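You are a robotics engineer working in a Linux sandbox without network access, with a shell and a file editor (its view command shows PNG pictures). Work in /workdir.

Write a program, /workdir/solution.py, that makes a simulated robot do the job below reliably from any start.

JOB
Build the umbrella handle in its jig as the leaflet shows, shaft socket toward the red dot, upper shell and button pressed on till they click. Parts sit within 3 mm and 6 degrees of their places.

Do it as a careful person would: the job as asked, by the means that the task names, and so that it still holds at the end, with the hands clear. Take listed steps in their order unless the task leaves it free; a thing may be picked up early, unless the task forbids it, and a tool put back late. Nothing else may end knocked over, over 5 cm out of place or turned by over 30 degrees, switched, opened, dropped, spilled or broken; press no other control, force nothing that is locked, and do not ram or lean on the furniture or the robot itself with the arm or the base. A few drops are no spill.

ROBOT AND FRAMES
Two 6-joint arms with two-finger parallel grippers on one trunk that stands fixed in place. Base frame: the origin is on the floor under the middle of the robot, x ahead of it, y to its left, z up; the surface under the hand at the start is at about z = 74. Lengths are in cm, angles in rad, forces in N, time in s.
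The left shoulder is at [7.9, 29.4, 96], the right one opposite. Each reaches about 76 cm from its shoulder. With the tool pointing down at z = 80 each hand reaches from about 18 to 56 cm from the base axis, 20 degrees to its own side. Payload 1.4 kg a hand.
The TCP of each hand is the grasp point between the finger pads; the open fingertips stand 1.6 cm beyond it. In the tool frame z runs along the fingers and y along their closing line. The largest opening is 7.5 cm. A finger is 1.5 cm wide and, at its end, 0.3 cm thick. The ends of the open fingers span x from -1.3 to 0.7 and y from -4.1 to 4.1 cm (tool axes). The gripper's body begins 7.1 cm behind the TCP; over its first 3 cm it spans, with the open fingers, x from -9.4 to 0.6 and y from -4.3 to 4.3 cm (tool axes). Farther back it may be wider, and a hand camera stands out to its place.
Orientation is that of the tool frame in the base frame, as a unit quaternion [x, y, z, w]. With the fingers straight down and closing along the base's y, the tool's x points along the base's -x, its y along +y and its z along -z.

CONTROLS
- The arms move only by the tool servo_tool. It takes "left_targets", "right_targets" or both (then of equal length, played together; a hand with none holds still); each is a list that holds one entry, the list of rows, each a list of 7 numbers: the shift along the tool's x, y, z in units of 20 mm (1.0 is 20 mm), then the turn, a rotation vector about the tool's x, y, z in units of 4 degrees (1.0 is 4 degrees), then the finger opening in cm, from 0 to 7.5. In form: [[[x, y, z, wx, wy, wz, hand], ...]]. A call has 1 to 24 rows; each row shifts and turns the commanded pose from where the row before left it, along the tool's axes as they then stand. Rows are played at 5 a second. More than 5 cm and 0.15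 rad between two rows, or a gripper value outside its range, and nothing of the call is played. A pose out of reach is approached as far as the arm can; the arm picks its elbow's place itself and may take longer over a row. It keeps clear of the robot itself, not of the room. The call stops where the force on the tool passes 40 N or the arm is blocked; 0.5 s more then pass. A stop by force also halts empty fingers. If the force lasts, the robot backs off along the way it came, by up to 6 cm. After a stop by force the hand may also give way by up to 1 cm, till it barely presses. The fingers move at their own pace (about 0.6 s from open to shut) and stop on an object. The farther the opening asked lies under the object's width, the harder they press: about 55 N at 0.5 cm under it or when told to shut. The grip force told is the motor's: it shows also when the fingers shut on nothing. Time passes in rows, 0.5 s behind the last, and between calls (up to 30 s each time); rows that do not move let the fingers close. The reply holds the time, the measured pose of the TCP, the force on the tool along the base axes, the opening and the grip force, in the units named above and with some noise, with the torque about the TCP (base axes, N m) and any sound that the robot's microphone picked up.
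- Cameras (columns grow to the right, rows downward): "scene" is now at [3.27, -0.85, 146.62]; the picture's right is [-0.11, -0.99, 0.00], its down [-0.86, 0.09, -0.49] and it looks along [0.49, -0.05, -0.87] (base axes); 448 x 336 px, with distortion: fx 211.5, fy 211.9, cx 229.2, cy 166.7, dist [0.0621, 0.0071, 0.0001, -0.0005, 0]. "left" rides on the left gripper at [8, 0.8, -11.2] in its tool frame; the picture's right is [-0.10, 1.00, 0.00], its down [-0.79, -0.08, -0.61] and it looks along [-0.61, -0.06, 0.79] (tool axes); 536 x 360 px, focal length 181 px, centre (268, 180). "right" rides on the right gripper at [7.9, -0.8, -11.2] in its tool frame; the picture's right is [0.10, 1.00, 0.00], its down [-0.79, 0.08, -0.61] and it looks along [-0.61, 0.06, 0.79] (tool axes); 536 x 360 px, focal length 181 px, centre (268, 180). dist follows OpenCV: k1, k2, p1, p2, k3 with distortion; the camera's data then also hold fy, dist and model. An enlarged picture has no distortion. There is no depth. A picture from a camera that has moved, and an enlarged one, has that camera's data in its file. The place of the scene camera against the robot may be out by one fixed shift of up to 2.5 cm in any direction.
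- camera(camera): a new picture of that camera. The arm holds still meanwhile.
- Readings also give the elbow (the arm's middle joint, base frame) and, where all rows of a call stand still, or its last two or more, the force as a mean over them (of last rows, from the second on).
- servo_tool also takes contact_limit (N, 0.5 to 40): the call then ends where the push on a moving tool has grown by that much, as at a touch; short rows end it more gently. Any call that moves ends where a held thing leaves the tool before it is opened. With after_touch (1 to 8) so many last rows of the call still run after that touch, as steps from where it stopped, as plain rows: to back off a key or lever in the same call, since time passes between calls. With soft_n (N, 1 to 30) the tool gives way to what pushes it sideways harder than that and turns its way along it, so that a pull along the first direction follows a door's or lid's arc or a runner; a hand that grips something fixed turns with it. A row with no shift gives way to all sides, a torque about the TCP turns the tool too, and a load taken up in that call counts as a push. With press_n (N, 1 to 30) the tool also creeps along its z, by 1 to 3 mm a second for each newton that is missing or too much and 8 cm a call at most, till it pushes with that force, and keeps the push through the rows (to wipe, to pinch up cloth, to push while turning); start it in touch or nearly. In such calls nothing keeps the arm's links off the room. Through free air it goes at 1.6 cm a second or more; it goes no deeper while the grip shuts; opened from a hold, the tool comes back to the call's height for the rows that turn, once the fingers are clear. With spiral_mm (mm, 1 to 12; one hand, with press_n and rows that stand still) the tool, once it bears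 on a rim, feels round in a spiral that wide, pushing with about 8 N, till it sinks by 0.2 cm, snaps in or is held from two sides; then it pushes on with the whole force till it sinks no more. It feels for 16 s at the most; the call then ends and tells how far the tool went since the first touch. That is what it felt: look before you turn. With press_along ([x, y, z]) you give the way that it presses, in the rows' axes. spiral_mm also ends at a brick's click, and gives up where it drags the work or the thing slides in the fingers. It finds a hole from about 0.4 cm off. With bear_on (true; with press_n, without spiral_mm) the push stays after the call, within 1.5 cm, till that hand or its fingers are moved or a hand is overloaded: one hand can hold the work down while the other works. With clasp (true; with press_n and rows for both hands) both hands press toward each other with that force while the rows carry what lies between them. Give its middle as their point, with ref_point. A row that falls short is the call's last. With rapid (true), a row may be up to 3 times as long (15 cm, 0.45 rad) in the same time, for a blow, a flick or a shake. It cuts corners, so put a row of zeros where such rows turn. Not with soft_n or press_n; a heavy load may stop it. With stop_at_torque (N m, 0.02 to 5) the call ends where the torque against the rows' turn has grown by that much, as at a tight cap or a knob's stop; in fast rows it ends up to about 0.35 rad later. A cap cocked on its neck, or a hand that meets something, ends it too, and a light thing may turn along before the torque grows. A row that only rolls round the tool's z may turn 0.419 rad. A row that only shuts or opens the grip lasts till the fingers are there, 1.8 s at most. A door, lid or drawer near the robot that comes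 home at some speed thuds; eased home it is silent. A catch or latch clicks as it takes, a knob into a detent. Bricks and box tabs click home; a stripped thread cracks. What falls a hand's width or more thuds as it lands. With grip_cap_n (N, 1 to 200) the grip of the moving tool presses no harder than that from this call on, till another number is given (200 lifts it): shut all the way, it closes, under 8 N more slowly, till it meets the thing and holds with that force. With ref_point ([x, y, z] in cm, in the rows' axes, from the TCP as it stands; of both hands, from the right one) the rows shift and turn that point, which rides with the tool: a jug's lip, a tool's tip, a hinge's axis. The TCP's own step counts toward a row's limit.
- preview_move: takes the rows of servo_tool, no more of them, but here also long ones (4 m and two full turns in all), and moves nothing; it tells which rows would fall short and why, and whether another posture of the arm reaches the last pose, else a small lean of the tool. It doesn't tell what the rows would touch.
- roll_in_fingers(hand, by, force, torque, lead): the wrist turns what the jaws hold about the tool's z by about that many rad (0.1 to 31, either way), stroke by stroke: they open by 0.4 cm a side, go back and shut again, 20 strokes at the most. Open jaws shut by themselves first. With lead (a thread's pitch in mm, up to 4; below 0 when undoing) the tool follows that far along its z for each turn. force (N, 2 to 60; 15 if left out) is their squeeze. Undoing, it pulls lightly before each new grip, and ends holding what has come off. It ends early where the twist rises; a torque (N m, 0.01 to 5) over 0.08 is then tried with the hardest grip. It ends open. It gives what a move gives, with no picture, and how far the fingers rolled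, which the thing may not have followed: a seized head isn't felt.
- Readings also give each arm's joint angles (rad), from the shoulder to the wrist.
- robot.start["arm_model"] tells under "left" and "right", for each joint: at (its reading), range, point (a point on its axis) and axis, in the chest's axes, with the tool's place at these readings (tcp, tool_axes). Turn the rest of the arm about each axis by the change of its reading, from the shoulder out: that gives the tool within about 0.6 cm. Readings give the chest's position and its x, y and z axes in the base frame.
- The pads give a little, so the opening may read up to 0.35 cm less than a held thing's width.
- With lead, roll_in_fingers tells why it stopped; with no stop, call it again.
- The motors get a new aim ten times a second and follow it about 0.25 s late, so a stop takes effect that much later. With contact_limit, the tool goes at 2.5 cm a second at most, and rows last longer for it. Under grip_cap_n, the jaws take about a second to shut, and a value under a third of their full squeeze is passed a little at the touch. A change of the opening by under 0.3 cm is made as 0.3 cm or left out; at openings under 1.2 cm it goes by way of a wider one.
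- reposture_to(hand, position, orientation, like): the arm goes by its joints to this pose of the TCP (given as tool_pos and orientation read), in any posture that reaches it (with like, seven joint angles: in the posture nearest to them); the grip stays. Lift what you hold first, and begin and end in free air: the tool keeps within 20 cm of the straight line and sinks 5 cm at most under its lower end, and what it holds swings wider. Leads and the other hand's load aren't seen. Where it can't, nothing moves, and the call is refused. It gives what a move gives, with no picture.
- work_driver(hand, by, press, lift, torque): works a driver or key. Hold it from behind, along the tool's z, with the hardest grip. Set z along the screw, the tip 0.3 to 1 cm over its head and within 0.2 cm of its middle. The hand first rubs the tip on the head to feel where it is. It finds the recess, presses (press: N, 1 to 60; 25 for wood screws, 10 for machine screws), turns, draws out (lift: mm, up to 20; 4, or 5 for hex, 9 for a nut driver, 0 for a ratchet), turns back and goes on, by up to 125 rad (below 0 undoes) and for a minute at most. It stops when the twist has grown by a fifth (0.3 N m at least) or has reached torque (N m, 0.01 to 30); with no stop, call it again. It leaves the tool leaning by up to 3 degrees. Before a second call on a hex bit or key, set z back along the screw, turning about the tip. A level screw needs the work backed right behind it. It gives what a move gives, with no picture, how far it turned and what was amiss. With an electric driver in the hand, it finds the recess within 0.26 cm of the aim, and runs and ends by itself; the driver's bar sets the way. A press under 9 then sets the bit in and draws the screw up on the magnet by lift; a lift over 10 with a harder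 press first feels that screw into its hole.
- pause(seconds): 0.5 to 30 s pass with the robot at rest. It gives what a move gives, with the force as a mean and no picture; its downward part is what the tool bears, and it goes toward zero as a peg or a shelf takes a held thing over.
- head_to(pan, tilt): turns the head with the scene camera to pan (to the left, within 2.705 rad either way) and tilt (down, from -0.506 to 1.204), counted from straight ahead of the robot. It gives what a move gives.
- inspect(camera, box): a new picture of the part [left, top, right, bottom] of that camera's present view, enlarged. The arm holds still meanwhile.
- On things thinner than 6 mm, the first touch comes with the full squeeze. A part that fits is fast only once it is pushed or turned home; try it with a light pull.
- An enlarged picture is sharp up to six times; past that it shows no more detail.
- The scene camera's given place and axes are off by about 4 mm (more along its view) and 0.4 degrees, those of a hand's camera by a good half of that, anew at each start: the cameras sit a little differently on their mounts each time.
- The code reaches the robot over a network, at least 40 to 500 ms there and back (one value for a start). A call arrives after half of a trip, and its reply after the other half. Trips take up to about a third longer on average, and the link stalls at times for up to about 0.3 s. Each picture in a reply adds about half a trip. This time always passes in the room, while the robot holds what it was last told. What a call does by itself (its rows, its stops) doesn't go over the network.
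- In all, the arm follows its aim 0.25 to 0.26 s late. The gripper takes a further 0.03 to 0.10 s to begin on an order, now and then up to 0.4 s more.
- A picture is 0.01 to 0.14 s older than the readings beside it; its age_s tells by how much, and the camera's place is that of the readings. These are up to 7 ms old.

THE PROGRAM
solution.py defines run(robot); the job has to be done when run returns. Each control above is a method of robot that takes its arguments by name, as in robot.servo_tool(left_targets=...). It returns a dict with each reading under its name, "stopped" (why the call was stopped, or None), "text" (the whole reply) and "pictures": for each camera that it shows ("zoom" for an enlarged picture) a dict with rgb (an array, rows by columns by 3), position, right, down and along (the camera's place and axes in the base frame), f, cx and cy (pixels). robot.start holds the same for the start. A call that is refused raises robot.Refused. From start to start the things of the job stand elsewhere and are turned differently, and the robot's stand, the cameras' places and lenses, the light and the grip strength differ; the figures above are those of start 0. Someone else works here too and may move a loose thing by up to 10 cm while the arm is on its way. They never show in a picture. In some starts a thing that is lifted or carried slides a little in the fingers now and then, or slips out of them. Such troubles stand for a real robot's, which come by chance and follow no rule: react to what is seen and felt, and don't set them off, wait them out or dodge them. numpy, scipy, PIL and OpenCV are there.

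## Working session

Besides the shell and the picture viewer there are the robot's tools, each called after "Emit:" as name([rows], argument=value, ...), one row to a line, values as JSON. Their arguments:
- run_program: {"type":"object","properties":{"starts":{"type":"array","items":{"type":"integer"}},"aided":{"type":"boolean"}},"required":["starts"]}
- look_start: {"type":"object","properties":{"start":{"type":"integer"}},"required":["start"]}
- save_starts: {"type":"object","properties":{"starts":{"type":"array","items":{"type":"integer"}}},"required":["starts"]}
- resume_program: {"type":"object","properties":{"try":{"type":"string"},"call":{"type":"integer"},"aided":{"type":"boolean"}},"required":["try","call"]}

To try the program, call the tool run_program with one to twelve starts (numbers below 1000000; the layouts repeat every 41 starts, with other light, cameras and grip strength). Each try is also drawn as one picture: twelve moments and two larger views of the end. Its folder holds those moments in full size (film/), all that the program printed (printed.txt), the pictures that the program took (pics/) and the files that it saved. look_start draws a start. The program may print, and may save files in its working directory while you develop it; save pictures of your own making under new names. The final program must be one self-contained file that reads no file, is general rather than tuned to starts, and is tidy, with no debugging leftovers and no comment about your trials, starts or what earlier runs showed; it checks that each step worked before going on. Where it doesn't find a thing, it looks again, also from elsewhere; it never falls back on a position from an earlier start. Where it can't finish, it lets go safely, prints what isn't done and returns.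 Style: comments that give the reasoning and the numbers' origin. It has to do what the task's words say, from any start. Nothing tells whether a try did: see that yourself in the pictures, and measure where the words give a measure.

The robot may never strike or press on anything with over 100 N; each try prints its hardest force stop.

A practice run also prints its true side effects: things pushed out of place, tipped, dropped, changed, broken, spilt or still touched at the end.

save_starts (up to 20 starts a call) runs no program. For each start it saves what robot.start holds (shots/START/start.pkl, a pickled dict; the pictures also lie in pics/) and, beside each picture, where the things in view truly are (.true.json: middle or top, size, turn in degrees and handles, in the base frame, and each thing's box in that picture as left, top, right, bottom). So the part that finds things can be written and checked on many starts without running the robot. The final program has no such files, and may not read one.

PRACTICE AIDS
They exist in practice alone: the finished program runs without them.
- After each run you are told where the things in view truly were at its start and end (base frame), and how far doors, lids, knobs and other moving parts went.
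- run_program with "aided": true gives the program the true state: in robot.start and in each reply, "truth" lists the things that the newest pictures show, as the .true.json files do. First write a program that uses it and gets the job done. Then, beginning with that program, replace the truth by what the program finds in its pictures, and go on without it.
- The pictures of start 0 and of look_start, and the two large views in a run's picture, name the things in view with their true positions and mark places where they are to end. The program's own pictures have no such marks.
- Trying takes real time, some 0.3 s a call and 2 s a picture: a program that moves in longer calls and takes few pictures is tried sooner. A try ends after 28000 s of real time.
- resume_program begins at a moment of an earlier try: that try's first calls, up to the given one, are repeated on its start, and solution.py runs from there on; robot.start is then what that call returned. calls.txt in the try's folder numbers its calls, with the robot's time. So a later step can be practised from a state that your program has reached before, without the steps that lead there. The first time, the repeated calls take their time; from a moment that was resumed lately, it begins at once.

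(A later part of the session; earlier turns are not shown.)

```bash
cd /workdir; sed -n 1000,1480p dev/sol.py
```

```text
class Chain:
    """An arm's six joints after the robot's own model; works on many postures at once."""

    ELBOW, ROLL = 2, 5
    # The elbow is straight at 0.24 rad. Within 0.3 rad of that, a newton along the arm
    # hardly shows at the motors: the hand shakes, and friction passes for a large force.
    LEAST_BEND = 0.54
    # N m for each rad that a motor trails its aim, as the force readings tell.
    STIFFNESS = np.array([80, 80, 80, 12, 12, 12])
    # The robot takes an arm that is 10 cm off its aim for blocked.
    MOST_LAG = 9.9

    def __init__(self, model, chest):
        self.real = [i for i, axis in enumerate(model['axis']) if any(axis)]
        self.at = np.array(model['at'])[self.real]
        self.low, self.high = np.array(model['range'])[self.real].T
        self.low[self.ELBOW] = 0.3
        self.points = apply(chest, np.array(model['point'])[self.real])
        self.axes = unit(np.array(model['axis'])[self.real]) @ chest[:3, :3].T
        self.home = chest @ pose(nearest_rotation(np.transpose(model['tool_axes'])), model['tcp'])
        self.foot = self.points[0, :2]

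    def forward(self, joints):
        """The tool's poses, and a point on each joint's axis and that axis."""
        moved = np.tile(np.eye(4), (len(joints), 1, 1))
        points, axes = [], []
        for point, axis, angles in zip(self.points, self.axes, (joints - self.at).T):
            points.append(moved[:, :3, :3] @ point + moved[:, :3, 3])
            axes.append(moved[:, :3, :3] @ axis)
            cross, angles = skew(axis), angles[:, None, None]
            step = np.tile(np.eye(4), (len(joints), 1, 1))
            step[:, :3, :3] += np.sin(angles) * cross + (1 - np.cos(angles)) * (cross @ cross)
            step[:, :3, 3] = point - step[:, :3, :3] @ point
            moved = moved @ step
        return moved @ self.home, np.stack(points, 1), np.stack(axes, 1)

    def slopes(self, joints):
        """The tool's poses, and their motion in tool axes for a turn of each joint."""
        tools, points, axes = self.forward(joints)
        shifts = np.cross(axes, tools[:, None, :3, 3] - points)
        motion = np.concatenate([shifts @ tools[:, :3, :3], axes @ tools[:, :3, :3]], 2)
        return tools, motion.transpose(0, 2, 1)

    def solve(self, goals, joints=None):
        """Joint angles for these tool poses, and whether each is reached."""
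        if joints is None:
            # From a middle posture with the tool down, turned and rolled toward the goal.
            away = goals[:, :2, 3] - self.foot
            bearing = np.arctan2(away[:, 1], away[:, 0])
            joints = np.tile([0, 0.5, 1.5, 1.0, np.pi / 2, 0], (len(goals), 1))
            joints[:, 0] = -bearing
            rest = np.linalg.inv(self.forward(joints)[0]) @ goals
            joints[:, self.ROLL] = -np.arctan2(rest[:, 1, 0] - rest[:, 0, 1], rest[:, 0, 0] + rest[:, 1, 1])
        joints = np.clip(np.broadcast_to(joints, (len(goals), 6)), self.low, self.high)
        # A radian counts as 20 cm, about the hand's length.
        scale = np.array([1, 1, 1, 20, 20, 20.0])
        for _ in range(25):
            tools, motion = self.slopes(joints)
            rest = np.linalg.inv(tools) @ goals
            miss = np.c_[rest[:, :3, 3], rot_vector(rest[:, :3, :3])] * scale
            if np.abs(miss).max() < 1e-3:
                break
            across = motion.transpose(0, 2, 1) * scale
            step = np.linalg.solve(across @ across.transpose(0, 2, 1) + 0.1 * np.eye(6),
                                   across @ miss[..., None])[..., 0]
            step /= np.maximum(1, np.abs(step).max(1, keepdims=True) / 0.4)
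            joints = np.clip(joints + step, self.low, self.high)
        return joints, np.abs(miss).max(1) < 0.02

    def strain(self, joints):
        """A cost that grows near the joints' ends and with a straight elbow."""
        spare = np.minimum(joints - self.low, self.high - joints)
        return (np.sum(np.maximum(0, 1 - spare / 0.2) ** 2, 1) * 4
                + np.maximum(0, (1.1, 0.85) - joints[:, [self.ELBOW]]) ** 2 @ (9, 60))

    def bearing_down(self, joints, push):
        """The aims with which the fingertips push straight down from these postures, with push N.

        An aim straight below them would also push sideways, up to as hard.
        """
        tools, points, axes = self.forward(joints)
        tips = tools[:, None, :3] @ (0, 0, 1.4, 1)
        torques = np.sum(axes * np.cross(tips - points, (0, 0, -0.01 * push)), 2)
        return self.forward(np.clip(joints + torques / self.STIFFNESS, self.low + 0.03, self.high - 0.03))[0]

    def softness(self, joints):
        """A cost that grows where a push of 20 N needs an aim more than the greatest lag away."""
        lags = np.linalg.norm((self.bearing_down(joints, 20) - self.forward(joints)[0])[:, :3, 3], axis=1)
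        return 0.4 * np.maximum(0, lags - self.MOST_LAG)

    def loads(self, joints):
        """Each joint's torque in N m from the weight beyond it, with guessed masses."""
        tools, points, axes = (each[0] for each in self.forward(joints[None]))
        masses = [(points[1:3].mean(0), 1.4), (points[2:4].mean(0), 1.0), (points[4], 0.45),
                  (points[5], 0.4), (apply(tools, (-4, 0, -10)), 0.6)]
        return np.array([sum(axes[i] @ np.cross(place - points[i], (0, 0, -0.098 * mass))
                             for place, mass in masses[max(i - 1, 0):]) for i in range(6)])


class Arm:
    """One arm: where its hand truly is, as a frame of the belief, and how to move it.

    The joints stand off their readings by a fixed offset, by a give under
    weight and by a rest that changes with the posture.
    """

    OFFSET, GIVE, REST = 0.03, 0.003, 0.004
    SPREAD = np.repeat([OFFSET, GIVE, REST], 6)
    OPEN = 7.5

    def __init__(self, robot, belief, side):
        self.robot, self.belief, self.side = robot, belief, side
        start = robot.start
        chest = pose(nearest_rotation(np.transpose(start['chest axes'])), start['chest position'])
        self.chain = Chain(start['arm_model'][side], chest)
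        self.errors, self.slot = np.zeros(18), belief.enrol(self, self.SPREAD)
        self.joints = np.array(start[side + '_joint angles'])[self.chain.real]
        self.read(start)
        self.aim, self.aim_known, self.opening = self.reading, True, self.OPEN
        mount = inverse(self.reading) @ camera_pose(start['pictures'][side])
        self.camera = Camera(self, mount, np.repeat([0.25, 0.003], 3), side, start)
        self.held, self.hold, self.snapped, self.bumped = None, None, False, False

    def read(self, reply):
        matrix = Rotation.from_quat(reply[self.side + '_orientation']).as_matrix()
        self.gap, self.angles = reply[self.side + '_finger_gap'], reply[self.side + '_joint angles']
        self.reading, before = pose(matrix, reply[self.side + '_tool_pos']), self.joints
        self.joints = self.chain.solve(self.reading[None], before)[0][0]
        # Even the least move takes up the gears' play anew.
        keep = 0.95 * np.exp(-np.linalg.norm(self.joints - before))
        self.errors[12:] *= keep
        rest = slice(self.slot.start + 12, self.slot.stop)
        self.belief.loosen(rest, np.full(6, self.REST * np.sqrt(1 - keep ** 2)), keep)

    def bend(self, joints):
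        """The motion from read to true hand at these joint readings, and its slope."""
        by_error = np.hstack([np.eye(6), np.diag(self.chain.loads(joints)), np.eye(6)])
        tools, motion = self.chain.slopes(np.array([joints, joints + by_error @ self.errors]))
        return tools[1] @ inverse(tools[0]), motion[1] @ by_error

    def locate(self):
        bend, by_error = self.bend(self.joints)
        slope = np.zeros((6, len(self.belief.covariance)))
        slope[:, self.slot] = by_error
        return bend @ self.reading, slope

    @property
    def pose(self):
        return self.bend(self.joints)[0] @ self.reading

    def correct(self, step):
        self.errors += step

    def forget(self):
        self.errors[:] = 0
        self.belief.loosen(self.slot, self.SPREAD, keep=0.0)

    def offsets(self):
        """How far the joints stand off their readings now; good to 2 mm for other postures."""
        return self.errors[:6] + self.errors[6:12] * self.chain.loads(self.joints) + self.errors[12:]

    def solve(self, goals, near=None):
        """Joint readings that put the hand truly at these poses, and whether each is reached."""
        off = self.offsets()
        joints, reached = self.chain.solve(goals, None if near is None else near + off)
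        joints = joints - off
        reached &= np.all((joints > self.chain.low) & (joints < self.chain.high), 1)
        # With a little to spare for corrections.
        return joints, reached & (joints[:, Chain.ELBOW] > Chain.LEAST_BEND + 0.08)

    def as_read(self, goal, near=None):
        """What the readings will say when the hand is truly at goal."""
        joints = self.joints if near is None else near
        for _ in range(2):
            reading = inverse(self.bend(joints)[0]) @ goal
            joints = self.chain.solve(reading[None], joints)[0][0]
        if joints[Chain.ELBOW] < Chain.LEAST_BEND:
            raise Trouble(f'the {self.side} arm would have to stretch too far')
        return reading

    def play(self, aims, openings=None, **options):
        """Aims at these poses in turn, one a row; returns the last reply."""
        rows = []
        for aim, self.opening in zip(aims, openings or [self.opening] * len(aims)):
            whole = between(self.aim, aim)
            # A row may shift by 5 cm and turn by 0.15 rad at the most.
            for left in range(int(max(np.linalg.norm(whole[:3]) / 4.5, np.linalg.norm(whole[3:]) / 0.14)), -1, -1):
                step = between(self.aim, aim) / (left + 1)
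                self.aim = self.aim @ nudge(step)
                rows.append(np.r_[step[:3] / 2, np.degrees(step[3:]) / 4, self.opening].tolist())
        for first in range(0, len(rows), 24):
            reply = self.robot.servo_tool(**{self.side + '_targets': [rows[first:first + 24]]}, **options)
            self.read(reply)
            self.snapped |= 'snap' in reply['text']
            self.bumped |= 'leant on something' in reply['text']
            short = 'out of reach' in reply['text']
            if reply['stopped'] or short:
                # The robot has chosen its own aim, within a centimetre or two of the hand.
                self.aim, self.aim_known = self.reading, False
            if reply['stopped']:
                raise Trouble(f"the {self.side} arm was stopped: {reply['stopped']}")
            if short and (first + 24 < len(rows) or np.linalg.norm((aims[-1] - self.aim)[:3, 3]) > 1.5):
                raise Trouble(f'the {self.side} arm fell short')
        return reply

    def reset_aim(self):
        """Rows only shift the robot's aim; after a stop this sets it outright. For free air only."""
        if self.aim_known:
            return
        try:
            self.read(self.robot.reposture_to(
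                hand=self.side, position=self.aim[:3, 3].tolist(), like=list(self.angles),
                orientation=Rotation.from_matrix(self.aim[:3, :3]).as_quat().tolist()))
            self.aim_known = True
        except self.robot.Refused:
            # It is tried again at the next halt.
            pass

    def glide(self, aim, pace=0.8, rest=3):
        """Aims along a straight line at up to pace cm a row, then rests; the joints need a second."""
        step = between(self.aim, aim)
        count = int(np.ceil(max(np.linalg.norm(step[:3]), 20 * np.linalg.norm(step[3:]), 1e-3) / pace))
        aims = [self.aim @ nudge(step * (row + 1) / count) for row in range(count)]
        return self.play(aims + [aim] * rest)

    def move(self, goal, **options):
        return self.glide(self.as_read(goal), **options)

    def rise(self, height):
        """Takes off any push and lifts the hand straight."""
        # The shoulder starts late, which would draw the hand 2 mm inward.
        outward = unit(self.reading[:2, 3] - self.chain.foot)
        self.glide(shift(*0.2 * outward, 0.4) @ self.reading, rest=0)
        self.glide(raised(self.aim, height), pace=0.6)

    def grip(self, opening, **options):
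        """Changes the opening gently. The aim goes to where the hand is, so that it stays there."""
        steps = np.linspace(min(self.gap, self.OPEN), opening, 2 + int(abs(opening - self.gap) / 1.5))
        openings = [*steps[1:], opening, opening, opening]
        return self.play([raised(self.reading, 0.15)] * len(openings), openings, **options)

    def fingers(self):
        """Both fingers as (shape, pose in the hand)."""
        return [(shape, shift(y=side * self.gap / 2)) for side, shape in FINGERS.items()]


class Camera(Frame):
    """A camera as a frame of the belief; table is the bare table's colour as it sees it."""

    def __init__(self, arm_or_head, mount, spread, name, start):
        super().__init__(arm_or_head.belief, arm_or_head, mount, spread)
        lens = start['pictures'][name]
        self.name, self.f, self.centre = name, lens['f'], np.array([lens['cx'], lens['cy']])
        self.size = np.array(lens['rgb'].shape[1::-1])
        self.table = commonest_colour(lens['rgb'][::4, ::4])

    def box(self, points, margin):
        """The least box that shows these points with a margin in cm, at most six times enlarged."""
        seen = apply(inverse(self.pose), points)
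        if seen[:, 2].min() < 1:
            return None
        pixels = self.f * seen[:, :2] / seen[:, 2:] + self.centre
        middle = (pixels.min(0) + pixels.max(0)) / 2
        span = np.ptp(pixels, axis=0) + 2 * margin * self.f / seen[:, 2].mean()
        size = self.size * np.clip((span / self.size).max(), 1 / 5.9, 1)
        corner = np.clip(middle - size / 2, 0, self.size - size)
        return [int(value) for value in (*corner, *(corner + size))]


# ----------------------------------------------------------------------------
# The room: where things are, what the cameras say of them, and safe ways
# ----------------------------------------------------------------------------

class Thing(Frame):
    """A part somewhere in the room; it counts once it has been seen."""

    def __init__(self, belief, part):
        super().__init__(belief)
        self.part, self.seen = part, False


def finger_points():
    """Points on a finger's skin, close together near the tip: x, y from the pad, z."""
    points = []
    for z in (1.6, 1.3, 1, 0.6, 0.1, -0.5, -1.1, -2, -3, -4, -5, -6.2):
        back = np.interp(-z, (-1.6, 2, 6.2), (-0.45, -4, -9.4))
        thick = np.interp(-z, (-1.6, 1.1, 6.5), (0.3, 0.77, 3.0))
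        points += itertools.product(np.linspace(0.6, back, 4 if z > 0 else 6), (0, thick), [z])
    return np.array(points)


FINGER_POINTS = finger_points()
# Balls (x, y, z, radius) round the gripper's rail and motor and the camera, with 0.5 cm to spare.
HAND_BALLS = np.array(
    [(x, y, -8.5, 2.3) for x in (-8, -4.4, -0.8) for y in (-3.3, 0, 3.3)]
    + [(-4.4, 0, -12, 3.8), (-4.4, 0, -16.5, 4), (2, 0, -12.5, 1.5), (5, 0, -12.5, 1.5), (8.7, 0, -12.1, 3)]
    # The camera's line of sight to the fingertips has to stay free, too.
    + [(8 * share, 0, 1.6 - 12.8 * share, 1.2 * share) for share in (0.55, 0.7, 0.85)])
# The parts boxes are the tallest loose things on the table.
CLUTTER_HEIGHT = 4.3
# Parts lie within a forearm of the jig, or are moved by 10 cm more; beyond that are other people's things.
WORKPLACE = 42
# The arms stand on a plinth; the robot's guard keeps the hands before or over this edge (x, z).
PLINTH = (17.4, 85.0)
# The table stands against a wall, 35 cm behind the jig; a switch stands out from it, and the first sight is rough.
WALL = 32
# How far from the shoulder's axis the hand is when the arm is drawn in.
DRAWN_IN = 23


class Room:
    def __init__(self, robot):
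        self.robot, self.belief = robot, Belief()
        self.table = Frame(self.belief, None, shift(z=TABLE), (0, 0, 0.2, 0, 0, 0))
        self.arms = [Arm(robot, self.belief, side) for side in ('left', 'right')]
        # The head's given place may be out by 2.5 cm, its axes by 0.4 degrees.
        self.head = Frame(self.belief, None, camera_pose(robot.start['pictures']['scene']))
        self.scene = Camera(self.head, np.eye(4), np.repeat([1.5, 0.008], 3), 'scene', robot.start)
        self.things = {part: Thing(self.belief, part)
                       for part in (JIG, LEAFLET, *(step.part for step in STEPS))}
        self.overview = self.free = self.inland = self.clutter = None

    def other(self, arm):
        return self.arms[arm is self.arms[0]]

    @property
    def level(self):
        return self.table.pose[2, 3]

    @property
    def workplace(self):
        """The jig's pose, turned so that its y points away from the robot."""
        jig = self.things[JIG].pose
        return jig @ turn(z=np.pi * (jig[0, 1] < 0))

    def seat_of(self, step):
        return self.things[step.base].pose @ step.seat

    # ---- Seeing

    def bodies(self, camera, skip=None):
        """All known shapes with their poses in a camera's axes."""
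        found = [(thing.part.solid, thing.pose) for thing in self.things.values()
                 if thing.seen and thing is not skip]
        found += [(shape, arm.pose @ where) for arm in self.arms for shape, where in arm.fingers()]
        back = inverse(camera.pose)
        return [(shape, back @ where) for shape, where in found]

    def in_front(self, camera, thing, margin=1.0):
        """The bodies that may hide some of thing from camera."""
        middle = apply(inverse(camera.pose) @ thing.pose, thing.part.middle)
        near = []
        for shape, where in self.bodies(camera, thing):
            centre = apply(where, shape.middle)
            nearest = np.clip(centre @ middle / (middle @ middle), 0, 1) * middle
            if np.linalg.norm(centre - nearest) < shape.radius + thing.part.radius + margin:
                near.append((shape, where))
        return near

    def snap(self, camera, points, margin):
        """A hand camera's enlarged picture of these points and margin cm round them."""
        box = camera.box(points, margin)
        if box is None:
            return None
        zoom = self.robot.inspect(camera=camera.name, box=box)['pictures']['zoom']
        return self.balanced(camera, Picture(zoom['rgb'], zoom['f'], (zoom['cx'], zoom['cy'])))

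    def balanced(self, camera, raw):
        """A picture divided by the table's colour, which is taken from where it should show nothing else."""
        if self.free is None:
            return raw.divided_by(camera.table)
        pixels = np.mgrid[5:raw.size[0]:12, 5:raw.size[1]:12].reshape(2, -1).T
        rays, eye = raw.rays(pixels), camera.pose
        places = apply(eye, rays * (TABLE - eye[2, 3]) / np.minimum(rays @ eye[2, :3], -0.01)[:, None])
        bare = TableView.lookup(self.free, places) > 0.7
        for shape, where in self.bodies(camera):
            back = inverse(where)
            bare &= np.isinf(shape.first_hit(back[:3, 3], rays @ back[:3, :3].T))
        if bare.sum() > 60:
            camera.table = commonest_colour(raw.colours[pixels[bare, 1], pixels[bare, 0]])
        return raw.divided_by(camera.table)

    def observe(self, camera, picture, thing, least=0.6):
        """Looks for thing where it is expected, and believes the fit if it is a good one."""
        if picture is None:
            return False
        expected, covariance = self.belief.expect(camera, thing)
        # A coil looks larger or smaller than its tube, so its size tells nothing of its distance.
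        sight = np.r_[inverse(expected)[:3, 3] - thing.part.middle, 0, 0, 0] * 0.15 * (thing.part is SPRING)
        slack = np.outer(sight, sight)
        fit = search_near(picture, thing.part, expected, covariance, slack, self.in_front(camera, thing))
        off = between(expected, fit.pose)
        # The edges have to make up for a colour that fades in the hand's shade, and for a small part's hidden share.
        least += max(0, 0.2 - fit.colour) + 2 * max(0, 0.3 - fit.share) * (thing.part not in (JIG, LOWER))
        # 40 is far more than chance gives to six errors, each in its standard deviations.
        likely = off @ np.linalg.solve(covariance + slack, off) < 40
        # With no trace of the colour, the edges are some other thing's.
        good = likely and fit.support >= least and fit.colour > 0.04
        if good:
            self.belief.accept(camera, thing, fit, slack)
        return good

    def look(self, camera, thing, least=0.6):
        """Takes a picture just large enough for thing, and observes it."""
        doubt = np.sqrt(np.linalg.eigvalsh(self.belief.expect(camera, thing)[1][:3, :3])[-1])
        picture = self.snap(camera, apply(thing.pose, thing.part.corners), 0.4 + 2.5 * doubt)
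        return self.observe(camera, picture, thing, least)

    def is_reversed(self, camera, thing):
        """Whether a part that was just seen fits better end for end; it is then believed so."""
        part = thing.part
        if part.turns != 1:
            return False
        picture = self.snap(camera, apply(thing.pose, np.vstack([part.corners, apply(part.twin, part.corners)])), 0.6)
        seen, others = inverse(camera.pose) @ thing.pose, self.in_front(camera, thing)
        straight, twin = (fit_part(picture, part, where, where, np.diag(np.repeat([0.2, 0.03], 3)) ** 2, others)
                          for where in (seen, seen @ part.twin))
        if twin.support > straight.support + 0.03:
            thing.turn_over(part.twin)
            return True
        return False

    def calibrate(self, arm):
        """Finds how the camera sits on the hand from the fingers' outline at three openings; true if they show."""
        views = []
        for opening in (1.5, 4.5, arm.OPEN):
            arm.grip(opening)
            tips = [(0, side * opening / 2, z) for side in (1, -1) for z in (1.6, -1.5)]
            picture = self.snap(arm.camera, apply(arm.pose, tips), 1.2)
            views += [(picture, shape, where, ()) for shape, where in arm.fingers()]
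        expected, covariance = self.belief.expect(arm.camera, arm)
        fit = Fit(views, expected, expected, covariance, (30, 22, 15, 10, 6, 4, 3, 2))
        if fit.support > 0.7:
            self.belief.accept(arm.camera, arm, fit)
        return fit.support > 0.7

    def lay_down(self, thing, where, doubt):
        """Believes that thing lies on the table about there, within doubt cm."""
        local = inverse(self.table.pose) @ where
        thing.seen = True
        thing.restart(self.table, local, np.zeros(6))
        self.let_slide(thing, doubt, doubt / thing.part.radius)

    def let_slide(self, thing, doubt, twist):
        """Allows that thing has moved on its level by about doubt cm and twist rad."""
        back = adjoint(pose(thing.pose[:3, :3].T))
        spread = back @ np.diag([doubt, doubt, 0.01, 0.003, 0.003, min(twist, 0.2)])
        self.belief.covariance[thing.slot, thing.slot] += spread @ spread.T

    def find(self, camera, picture, part, fallen=False, least=0.75):
        """Searches the table in a picture for part, where no other thing is known to be."""
        thing, jig, leaflet = self.things[part], self.things[JIG], self.things[LEAFLET]
        view = TableView(picture, camera.pose, self.level)
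        rests = [shift(z=JIG_PLATE if part is JIG else 0)] + TUMBLED[part] * fallen
        allowed = np.full(view.bare.shape, True) if self.inland is None else (self.inland > -2) & (self.clutter > 0.5)
        if part is not JIG:
            # The leaflet has pictures of all the parts on it.
            allowed &= np.linalg.norm(view.GRID - jig.pose[:2, 3], axis=2) < WORKPLACE
            allowed &= ~view.hidden_by(LEAFLET, leaflet.pose)
        for other in self.things.values():
            if other.seen and other is not thing:
                allowed &= view.distance_to(other.part, other.pose) > 0.3
        others = [body for body in self.bodies(camera, thing) if body[0] in FINGERS.values()]
        score, where, rest = view.search(part, rests, allowed, others * (camera is not self.scene))
        if score < least:
            return False
        # Its distance is better told by the table that it lies on than by its size.
        middle, eye = apply(where, part.middle), view.camera[:3, 3]
        height = view.level + apply(rest, part.middle)[2]
        middle = eye + (middle - eye) * (height - eye[2]) / (middle[2] - eye[2])
        level = turn(z=yaw_of(where @ inverse(rest))) @ rest
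        self.lay_down(thing, shift(*(middle - level[:3, :3] @ part.middle)) @ pose(level[:3, :3]), 3.0)
        if part is JIG:
            thing.loosen((0, 0, 0.1, 0, 0, 0))
        expected, covariance = self.belief.expect(camera, thing)
        self.belief.accept(camera, thing, fit_part(picture, part, inverse(view.camera) @ where,
                                                   expected, covariance))
        return True
```

```bash
cd /workdir; sed -n 1480,1900p dev/sol.py
```

```text
    def find_on_jig(self, camera, picture, part):
        """Searches for a part that has fallen onto the jig or the shell, where it may lean any way."""
        if picture is None:
            return False
        thing, jig = self.things[part], self.things[JIG]
        # It lies about half way between the plate and the shell's rim.
        view = TableView(picture, camera.pose, jig.pose[2, 3] + 0.7)
        guesses = [inverse(view.camera) @ shift(*place, view.level) @ turn(z=yaw) @ rest
                   for place in view.blobs(part, view.distance_to(JIG, jig.pose) < 2, False, 3)
                   for yaw in np.arange(0, 2 * np.pi, 0.2) for rest in (resting(part), *TUMBLED[part])]
        score, where = search_leaning(picture, part, guesses, self.bodies(camera, thing)) if guesses else (0, None)
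        if score < 0.65:
            return False
        thing.restart(jig, inverse(jig.pose) @ view.camera @ where, np.repeat([0.5, 0.1], 3))
        thing.seen = self.observe(camera, picture, thing)
        return thing.seen

    def find_red_dot(self):
        """Makes sure that the jig's +x is the end with the red dot; its outline is much the same both ways."""
        jig, ways = self.things[JIG], (np.eye(4), turn(z=np.pi))
        spots = [apply(inverse(self.scene.pose) @ jig.pose @ way, [RED_DOT]) for way in ways]
        reds = [sample(self.overview.likeness(RED), self.overview.project(spot))[0] for spot in spots]
        jig.turn_over(ways[np.argmax(reds)])
        return max(reds) > 0.3

    def take_overview(self):
        """Stitches the table round where the head looks from twelve enlargements; returns it undivided."""
        corners = itertools.product((-105, -35, 35), (-92, -44, 4, 52))
        boxes = [np.tile(self.scene.centre + corner, 2) + (0, 0, 80, 60) for corner in corners]
        tiles = [self.robot.inspect(camera='scene', box=[int(v) for v in box])['pictures']['zoom']
                 for box in boxes]
        self.head.local = camera_pose(tiles[0])
        raw = Picture(*stitch(tiles))
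        self.overview = self.balanced(self.scene, raw)
        return raw

    def find_jig(self, raw):
        """Searches an undivided overview for the jig, and learns the table's colour; true if it shows."""
        u, v = raw.centre.astype(int)
        # Wall, leaflet or floor may fill more of the view than the table; round the jig there is no doubt.
        for colour in main_colours(raw.colours[v - 120:v + 200:4, u - 200:u + 250:4], 3):
            if self.find(self.scene, raw.divided_by(colour), JIG):
                ring = np.c_[circle(0, 0, 1, 300) * (13, 6.5), np.full(300, -JIG_PLATE)]
                pixels = raw.project(apply(inverse(self.scene.pose) @ self.things[JIG].pose, ring))
                self.scene.table = commonest_colour(sample(raw.colours, pixels))
                self.overview = raw.divided_by(self.scene.table)
                if self.find(self.scene, self.overview, JIG) and self.find_red_dot():
                    return True
        return False

    def find_leaflet(self):
        """Searches the overview behind the jig for the leaflet, which the arms have to keep off."""
        leaflet = self.things[LEAFLET]
        self.lay_down(leaflet, self.workplace @ shift(4, 10, -JIG_PLATE), 0)
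        leaflet.loosen((4, 3, 0.7, 0.02, 0.01, 0.04))
        leaflet.seen = self.observe(self.scene, self.overview, leaflet)
        return leaflet.seen

    def find_workplace(self):
        """Takes overviews till one shows jig and leaflet: where the head points, then to either side."""
        pan, tilt = self.robot.start['head pan, tilt']
        for aside in (0, 0.05, -0.1, 0.4, -0.4):
            if aside:
                self.robot.head_to(pan=pan + aside, tilt=tilt)
            if self.find_jig(self.take_overview()) and self.find_leaflet():
                return
        raise Lost('the jig with its red dot and the leaflet are not in sight')

    def chart(self):
        """Maps, in cm, how far each place is from what is not bare table, from its edge and from clutter."""
        view = TableView(self.overview, self.scene.pose, self.level)
        _, labels = cv2.connectedComponents(
            cv2.morphologyEx(np.uint8(view.bare > 0.7), cv2.MORPH_OPEN, np.ones((5, 5), np.uint8)))
        jig = view.distance_to(JIG, self.things[JIG].pose) < 4
        table = labels == np.bincount(labels[jig & (labels > 0)], minlength=2).argmax()
        # The parts, with their shadows, will not stay where they are.
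        parts = [view.distance_to(step.part, self.things[step.part].pose) < 2
                 for step in STEPS if self.things[step.part].seen]
        self.free = cv2.distanceTransform(np.uint8(np.any([table, *parts], 0)), cv2.DIST_L2, 5) * view.CELL
        top = cv2.fillConvexPoly(np.uint8(table), cv2.convexHull(cv2.findNonZero(np.uint8(table))), 1)
        self.inland = (cv2.distanceTransform(top, cv2.DIST_L2, 5)
                       - cv2.distanceTransform(1 - top, cv2.DIST_L2, 5)) * view.CELL
        # A box is coloured at its foot and its top; that takes off its slant in the picture.
        solid = [cv2.morphologyEx(np.uint8(view.lay_out(self.overview.colourful(), height) > 0.5),
                                  cv2.MORPH_CLOSE, np.ones((25, 25), np.uint8)) for height in (0.3, 3.8)]
        # Parts are too small or too low to leave 3 cm square of it.
        clutter = cv2.morphologyEx(solid[0] & solid[1] & ~table, cv2.MORPH_OPEN, np.ones((15, 15), np.uint8))
        for part in (LOWER, UPPER, LEAFLET):
            clutter &= view.distance_to(part, self.things[part].pose) > 2
        self.clutter = cv2.distanceTransform(1 - clutter, cv2.DIST_L2, 5) * view.CELL
        self.overview.cache.clear()

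    # ---- Keeping clear

    def balls(self, arm, joints, openings, held=None):
        """Balls round an arm in each posture: centres and radii. held: (part, pose in hand)."""
        tools, points, _ = arm.chain.forward(joints + arm.offsets())
        wide = np.broadcast_to(openings, len(joints))[:, None, None] * (0, 0.5, 0)
        local = [(FINGER_POINTS + wide) * (1, side, 1) for side in (1, -1)]
        local.append(np.broadcast_to(HAND_BALLS[:, :3], (len(joints), len(HAND_BALLS), 3)))
        radii = [np.zeros(2 * len(FINGER_POINTS)), HAND_BALLS[:, 3]]
        if held:
            skin = apply(held[1], held[0].point[::max(1, len(held[0].point) // 60)])
            local.append(np.broadcast_to(skin, (len(joints), *skin.shape)))
            radii.append(np.zeros(len(skin)))
        centres = [np.concatenate(local, 1) @ tools[:, :3, :3].transpose(0, 2, 1) + tools[:, None, :3, 3]]
        for start, end, count in ((1, 2, 6), (2, 3, 7), (3, 4, 2)):
            parts = np.linspace(0, 1, count)[:, None]
            centres.append(points[:, None, start] * (1 - parts) + points[:, None, end] * parts)
            radii.append(np.full(len(parts), 4.5))
        return np.concatenate(centres, 1), np.concatenate(radii)

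    def clearance(self, arm, joints, openings, held=None, skip=(), mind_other=True):
        """For each posture, the least gap between the arm and anything, up to 3 cm."""
        centres, radii = self.balls(arm, joints, openings, held)
        points = centres.reshape(-1, 3)
        heights = points[:, 2] - self.level
        # Fingertips are meant to come close to the table.
        gaps = heights + 0.4
        if self.clutter is not None:
            gaps = np.minimum(gaps, np.maximum(TableView.lookup(self.clutter, points), heights - CLUTTER_HEIGHT))
        if self.things[JIG].seen:
            gaps = np.minimum(gaps, WALL - apply(inverse(self.workplace), points)[:, 1])
        reach = np.tile(radii, len(joints)) + 3
        for thing in self.things.values():
            if thing.seen and thing not in skip and thing is not arm.held:
                gaps = np.minimum(gaps, thing.part.solid.gap(apply(inverse(thing.pose), points), reach))
        gaps = gaps.reshape(len(joints), -1) - radii
        # The guard goes by the readings.
        read = self.balls(arm, joints - arm.offsets(), openings, held)[0]
        beyond = read[..., ::2] - PLINTH
        gaps = np.minimum(gaps, np.linalg.norm(np.maximum(beyond, 0), axis=2) - radii)
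        if mind_other:
            other = self.other(arm)
            theirs, their_radii = self.balls(other, other.joints[None], other.gap)
            mine, some = (np.flatnonzero((r > 0) | (np.arange(len(r)) % 12 == 0)) for r in (radii, their_radii))
            apart = np.linalg.norm(centres[:, mine, None] - theirs[0, some], axis=3) - their_radii[some]
            # The robot's own guard wants some room between the arms, too.
            gaps[:, mine] = np.minimum(gaps[:, mine], apart.min(2) - radii[mine] - 3)
        return np.minimum(gaps.min(1), 3)

    def route(self, arm, end, level, inward):
        """Postures on a way up to a level of the TCP, across and down to the end posture.

        The way across lies up to inward cm nearer to the shoulder than its ends.
        """
        ends = np.array([arm.joints, end])
        tops = arm.chain.forward(ends)[0]
        tops[:, 2, 3] = np.maximum(tops[:, 2, 3], level)
        away = tops[:, :2, 3] - arm.chain.foot
        tops[:, :2, 3] -= np.clip(np.linalg.norm(away, axis=1, keepdims=True) - DRAWN_IN, 0, inward) * unit(away)
        top_joints = arm.chain.solve(tops, ends)[0]
        corners = [ends[0], *top_joints, ends[1]]
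        # 16 cm a second with an empty hand, half of that with a part.
        pace = 1.6 if arm.held else 3.2
        legs = []
        for start, stop in zip(corners, corners[1:]):
            length = np.linalg.norm((stop - start) * (50, 45, 30, 20, 20, 14))
            if length < 0.05:
                continue
            count = int(1.5 * length / pace) + 2
            parts = (np.arange(count) + 1) / count
            parts = (parts ** 2 * (3 - 2 * parts))[:, None]
            joints = start * (1 - parts) + stop * parts
            tools = arm.chain.forward(joints)[0]
            heights = arm.chain.forward(np.array([start, stop]))[0][:, 2, 3]
            tools[:, 2, 3] = heights[0] + parts[:, 0] * (heights[1] - heights[0])
            legs.append(arm.chain.solve(tools, joints)[0])
        return np.vstack([arm.joints, *legs])

    def clearest_way(self, arm, end):
        """The tool's poses on the lowest clear way, or else the clearest, and the room it lacks."""
        held = arm.held and (arm.held.part, arm.held.local)
        best, heights = (None, np.inf), (0, 3.5, 5, 7, 10, 14, 19, 25, 31)
        direct, drawn_in = (list(itertools.product(heights, inwards)) for inwards in ((0, 4), (15, 30)))
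        # While the room is unknown, or once the arm has met something in it, it swings round drawn in.
        wary = arm.bumped or not self.things[JIG].seen
        for height, inward in drawn_in + direct if wary else direct + drawn_in:
            joints = self.route(arm, end, TABLE + height, inward)
            gaps = self.clearance(arm, joints, arm.gap, held)
            # The hand strays by about 1 cm while it moves; the ends are as near as they are.
            tools = arm.chain.forward(joints)[0]
            from_ends = [np.linalg.norm(tools[:, :3, 3] - tools[i, :3, 3], axis=1) for i in (0, -1)]
            wanted = np.minimum(gaps[0] + 0.2 * from_ends[0], gaps[-1] + 0.2 * from_ends[1]) - 0.3
            lack = np.max(np.minimum(wanted, 1.3 if held else 2.0) - gaps)
            if lack < best[1]:
                best = tools, lack
            if lack <= 0:
                break
        return best

    def travel(self, arm, goal, end=None):
        """Takes the hand to goal by the lowest clear way; a part that slips then falls least."""
        if end is None:
            end, reached = (each[0] for each in arm.solve(goal[None]))
            if not reached:
                raise Trouble(f'the {arm.side} arm does not reach there')
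        arm.reset_aim()
        tools, lack = self.clearest_way(arm, end)
        if lack > 0 and not self.is_parked(self.other(arm)):
            self.park(self.other(arm))
            tools, lack = self.clearest_way(arm, end)
        if lack > 0.8:
            raise Trouble(f'no clear way for the {arm.side} arm')
        last = arm.as_read(goal, end)
        arm.play([*tools[1:-1], last, last, last, last])
        arm.reset_aim()

    @staticmethod
    def parking(arm):
        """A posture drawn in beside the shoulder, out of the head's view of the table."""
        bearing = 1.2 * np.sign(arm.chain.foot[1])
        goal = shift(*arm.chain.foot, TABLE + 27) @ turn(z=bearing) @ shift(DRAWN_IN) @ turn(y=np.pi)
        return arm.solve(goal[None])[0][0]

    def is_parked(self, arm):
        return np.abs(arm.joints - self.parking(arm)).max() < 0.1

    def park(self, arm):
        if not self.is_parked(arm):
            tools = self.clearest_way(arm, self.parking(arm))[0]
            arm.play([*tools[1:], tools[-1], tools[-1]])

    def viewpoints(self, arm, target, distance, elevations):
        """Reachable, clear hand poses whose camera looks at target past the fingers.

        Returns their poses, postures, costs and lines of sight.
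        """
        goals, sights = [], []
        for bearing, elevation, roll in itertools.product(
                np.radians(np.arange(0, 360, 15)), np.radians(elevations), np.radians([0, 45, -45, 90, -90])):
            axes = turn(z=bearing) @ turn(y=np.pi / 2 + elevation) @ turn(z=roll)
            # The line of sight lies 10 degrees off the tool's z, which keeps the fingers out of it.
            goals.append(shift(*target) @ axes @ shift(z=-distance) @ turn(y=0.17) @ shift(*-arm.camera.local[:3, 3]))
            sights.append(axes[:3, 2])
        goals, sights = np.array(goals), np.array(sights)
        joints, reached = arm.solve(goals)
        goals, sights, joints = goals[reached], sights[reached], joints[reached]
        gaps = self.clearance(arm, joints, arm.OPEN, mind_other=False) if len(joints) else np.zeros(0)
        costs = arm.chain.strain(joints) + 0.2 * joints[:, arm.chain.ROLL] ** 2 + 3 - gaps
        clear = gaps > 1.5
        return goals[clear], joints[clear], costs[clear], sights[clear]

    def go_and_see(self, arms, target, distance, elevations, used):
        """Takes one of these arms' cameras to a view of target unlike those used, which it adds to.

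        Returns the arm, or None if none can.
        """
        options = []
        for arm in arms:
            for goal, joints, cost, sight in zip(*self.viewpoints(arm, target, distance, elevations)):
                cost += sum(2 * np.exp(-np.linalg.norm(joints - old)) + 2 * np.exp(-3 * np.linalg.norm(sight - way))
                            for old, way in used)
                options.append((cost + self.is_parked(arm), arm, goal, joints, sight))
        if not options:
            return None
        _, arm, goal, joints, sight = min(options, key=lambda option: option[0])
        used.append((joints, sight))
        self.park(self.other(arm))
        self.travel(arm, goal, joints)
        if arm.opening < arm.OPEN:
            arm.grip(arm.OPEN)
        return arm


# ----------------------------------------------------------------------------
# Plans: which arm takes a part and how, and whether it needs a stop on the way
# ----------------------------------------------------------------------------

# How much wider than a part the fingers open to take it, and at least to let it go.
PICK_SPARE, RELEASE_SPARE = 1.4, 0.5
# The gripper's body meets the table when it leans beyond -25 degrees, its camera beyond 48.
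PITCHES = np.radians(np.arange(-20, 46, 5))
# In the planner's costs, 1 is a mild drawback and 10 is barely possible.
STOP_COST, NO_WAY = 5, 50.0
# Up to this far from its base an arm can take a part with the hand well upright.
EASY_REACH = 55


class Hold:
    """An arm's hand on a part: its pose, the pinch's middle and the way out, in the part's frame."""

    def __init__(self, cost, arm, hand, centre, width, back, grip=None, spare=PICK_SPARE):
        self.cost, self.arm, self.hand, self.back = cost, arm, hand, back
        self.centre, self.width, self.grip, self.spare = centre, width, grip, spare


def repeats_of(part):
    """The turns about z that leave a part looking the same."""
    count = part.turns or 24
    return np.array([turn(z=2 * np.pi * i / count) for i in range(count)])


def sight_cost(step, hold):
    """How badly the hand's camera would see the part go in: hidden shell, or a flat view."""
    hand, camera = step.seat @ hold.hand, hold.arm.camera.local[:3, 3]
    points = apply(inverse(hand), LOWER.point[::20])
    hits = [shape.first_hit(camera - Y * side * hold.width / 2, points - camera)
            for side, shape in FINGERS.items()]
    # Distance is what a camera tells worst; from above, that error does no harm.
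    flat = np.linalg.norm(unit(hand[:3, :3] @ camera)[:2])
    return 4 * np.mean(np.min(hits, 0) < 1) + 4 * flat ** 2


def finger_skin(hands, openings):
    """Points on both fingers for each of these hand poses."""
    wide = np.broadcast_to(openings, len(hands))[:, None, None] * Y / 2
    points = np.concatenate([(FINGER_POINTS + wide) * (1, side, 1) for side in (1, -1)], 1)
    return points @ hands[:, :3, :3].transpose(0, 2, 1) + hands[:, None, :3, 3]


def headroom(hands, openings):
    """The z of the lowest point of the fingers and the hand's body for each hand pose."""
    up = hands[:, 2, :3]
    fingers = (up[:, ::2] @ FINGER_POINTS[:, ::2].T
               - np.abs(up[:, 1:2]) * (FINGER_POINTS[:, 1] + np.reshape(openings, (-1, 1)) / 2))
    balls = up @ HAND_BALLS[:, :3].T - HAND_BALLS[:, 3] + 0.3
    return hands[:, 2, 3] + np.minimum(fingers.min(1), balls.min(1))


def least_lean(part, hand, width):
    """The part's pose over a table, as upright and low as this hand on it allows, and how awkward that is.

    Let go at up to 25 degrees, even the block still falls on its foot: it tips at 35.
    """
    for lean in np.radians([0, 8, 16, 25, 40, 60, 90, 180]):
        turns = np.array([turn(*lean * np.array([x, y, 0])) for x, y in circle(0, 0, 1, 16)])
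        turns[:, 2, 3] = -(turns[:, 2, :3] @ part.corners.T).min(1)
        drops = np.maximum(0, 0.1 - headroom(turns @ hand, width + RELEASE_SPARE))
        if drops.min() <= 0.6 * (lean == 0):
            break
    return raised(turns[drops.argmin()], drops.min()), lean + 2 * (lean > 0.5) + 0.5 * drops.min()


class Planner:
    def __init__(self, room):
        self.room, self.chance = room, np.random.default_rng(0)
        # Where the hands were each time that the present step went wrong; the next try should differ.
        self.mishaps = []

    def rate(self, arm, hands, openings, skip, pressing=False):
        """The cost of each hand pose; infinite if it cannot be had."""
        joints, reached = arm.solve(hands)
        costs = np.full(len(hands), np.inf)
        if reached.any():
            reached[reached] = arm.solve(raised(hands[reached], 3.0), joints[reached])[1]
        if reached.any():
            openings = np.broadcast_to(openings, len(hands))[reached]
            gaps = self.room.clearance(arm, joints[reached], openings, skip=skip, mind_other=False)
            costs[reached] = np.where(gaps > 0.03, arm.chain.strain(joints[reached])
                                      + 8 * np.maximum(0, 0.6 - gaps), np.inf)
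            if pressing:
                costs[reached] += arm.chain.softness(joints[reached])
        for poses in self.mishaps:
            # Poses count as alike within 6 cm and 20 degrees.
            costs += 3 * np.exp(-np.sum(((hands - poses[arm]) / (0.5, 0.5, 0.5, 6)) ** 2, (1, 2)))
        return costs

    def holds(self, step, where, placing):
        """For each arm, grip, side and pitch, the best hold on the part at where."""
        repeats, found = repeats_of(step.part), []
        flips = (0, np.pi) if step.part.turns == 1 else (0,)
        for arm, grip in itertools.product(self.room.arms, step.grips):
            kinds = list(itertools.product(flips, PITCHES))
            hands = np.array([repeats @ grip.hand(*kind) for kind in kinds])
            costs = self.rate(arm, raised(where @ hands.reshape(-1, 4, 4), grip.lift * placing),
                              grip.width + (RELEASE_SPARE if placing else PICK_SPARE),
                              [self.room.things[step.part]], placing and step.clicks).reshape(len(kinds), -1)
            for (_, pitch), row, choices in zip(kinds, costs, hands):
                # Leaning by 15 degrees sets the pads squarest on a part.
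                found.append(Hold(row.min() + 2 * (pitch - 0.26) ** 2, arm, choices[row.argmin()],
                                  (grip.x, 0, step.part.middle[2]), grip.width, Z, grip))
        return found

    def loose_holds(self, arm, thing, count=20000):
        """Holds that will do to fetch a far, leaning or tumbled part, found by random trial."""
        part, chance = thing.part, self.chance
        picks = chance.integers(len(PINCHES[part]), size=count)
        centres, lines, widths = (np.array(column)[picks] for column in zip(*PINCHES[part]))
        closing = unit(lines + chance.normal(size=(count, 3)) * chance.choice([0.02, 0.25], (count, 1)))
        askew = np.arccos(np.sum(closing * lines, 1).clip(0, 1))
        closing *= chance.choice([1, -1], (count, 1))
        level = unit(np.cross(closing, -thing.pose[2, :3]))
        pitch = chance.uniform(-0.45, 1.05, (count, 1))
        along = np.cos(pitch) * np.cross(level, closing) - np.sin(pitch) * level
        across = np.cross(closing, along)
        # The spot of the pad that meets the pinch, and how far that is from the pad's rim.
        pad_x, pad_z = chance.uniform(-0.4, 0.5, count), 1.5 - 0.7 * chance.random(count) ** 1.5
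        margin = np.min([0.6 - pad_x, 1.6 - pad_z, 0.7 * (pad_x - pad_z + 2.06)], 0)
        hands = np.tile(np.eye(4), (count, 1, 1))
        hands[:, :3] = np.stack([across, closing, along,
                                 centres - pad_x[:, None] * across - pad_z[:, None] * along], 2)
        # Inside the shell there may be room only for a narrower opening.
        spares = chance.choice([PICK_SPARE, PICK_SPARE / 2], count, p=(0.7, 0.3))
        costs = 1 + 12 * askew + 12 * np.maximum(0, 0.5 - margin) + 4 * (PICK_SPARE - spares)
        openings = widths + spares
        good = np.flatnonzero(askew < 0.5)
        good = good[headroom(thing.pose @ hands[good], openings[good]) > self.room.level + 0.12]
        good = good[arm.solve(thing.pose @ hands[good])[1]][:3000] if len(good) else good
        # The open fingers must pass the part, and the pinch be the first that they close on.
        for back, spare in ((0, 0.1 + 2 * askew), *((back, spares) for back in (0, 0.7, 1.5, 3))):
            skin = finger_skin(hands[good] @ shift(z=-back), (widths + spare)[good])
            good = good[part.gap(skin, 0.1).min(1) > 0.03]
        if not len(good):
            return []
        costs[good] += self.rate(arm, thing.pose @ hands[good], openings[good], [thing])
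        # A tumbled part needs a hand that lets it be set upright.
        good = good[np.argsort(costs[good] + 6 * np.maximum(0, along[good, 2] + 0.6))[:200]]
        return [Hold(costs[i] + 6 * least_lean(part, hands[i], widths[i])[1], arm, hands[i],
                     centres[i], widths[i], -along[i], spare=spares[i]) for i in good]

    def elbow_room(self, thing):
        """Maps how far each place is from the other things, the clutter and the table's edge."""
        room = self.room
        charts = [room.inland, room.clutter] + [TableView.distance_to(other.part, other.pose)
                                                for other in room.things.values() if other.seen and other is not thing]
        return np.min(charts, 0)

    def best_stop(self, step, hold, hand, onward):
        """Where to set the part down from this hand on it, for one of the onward holds to take it up.
```

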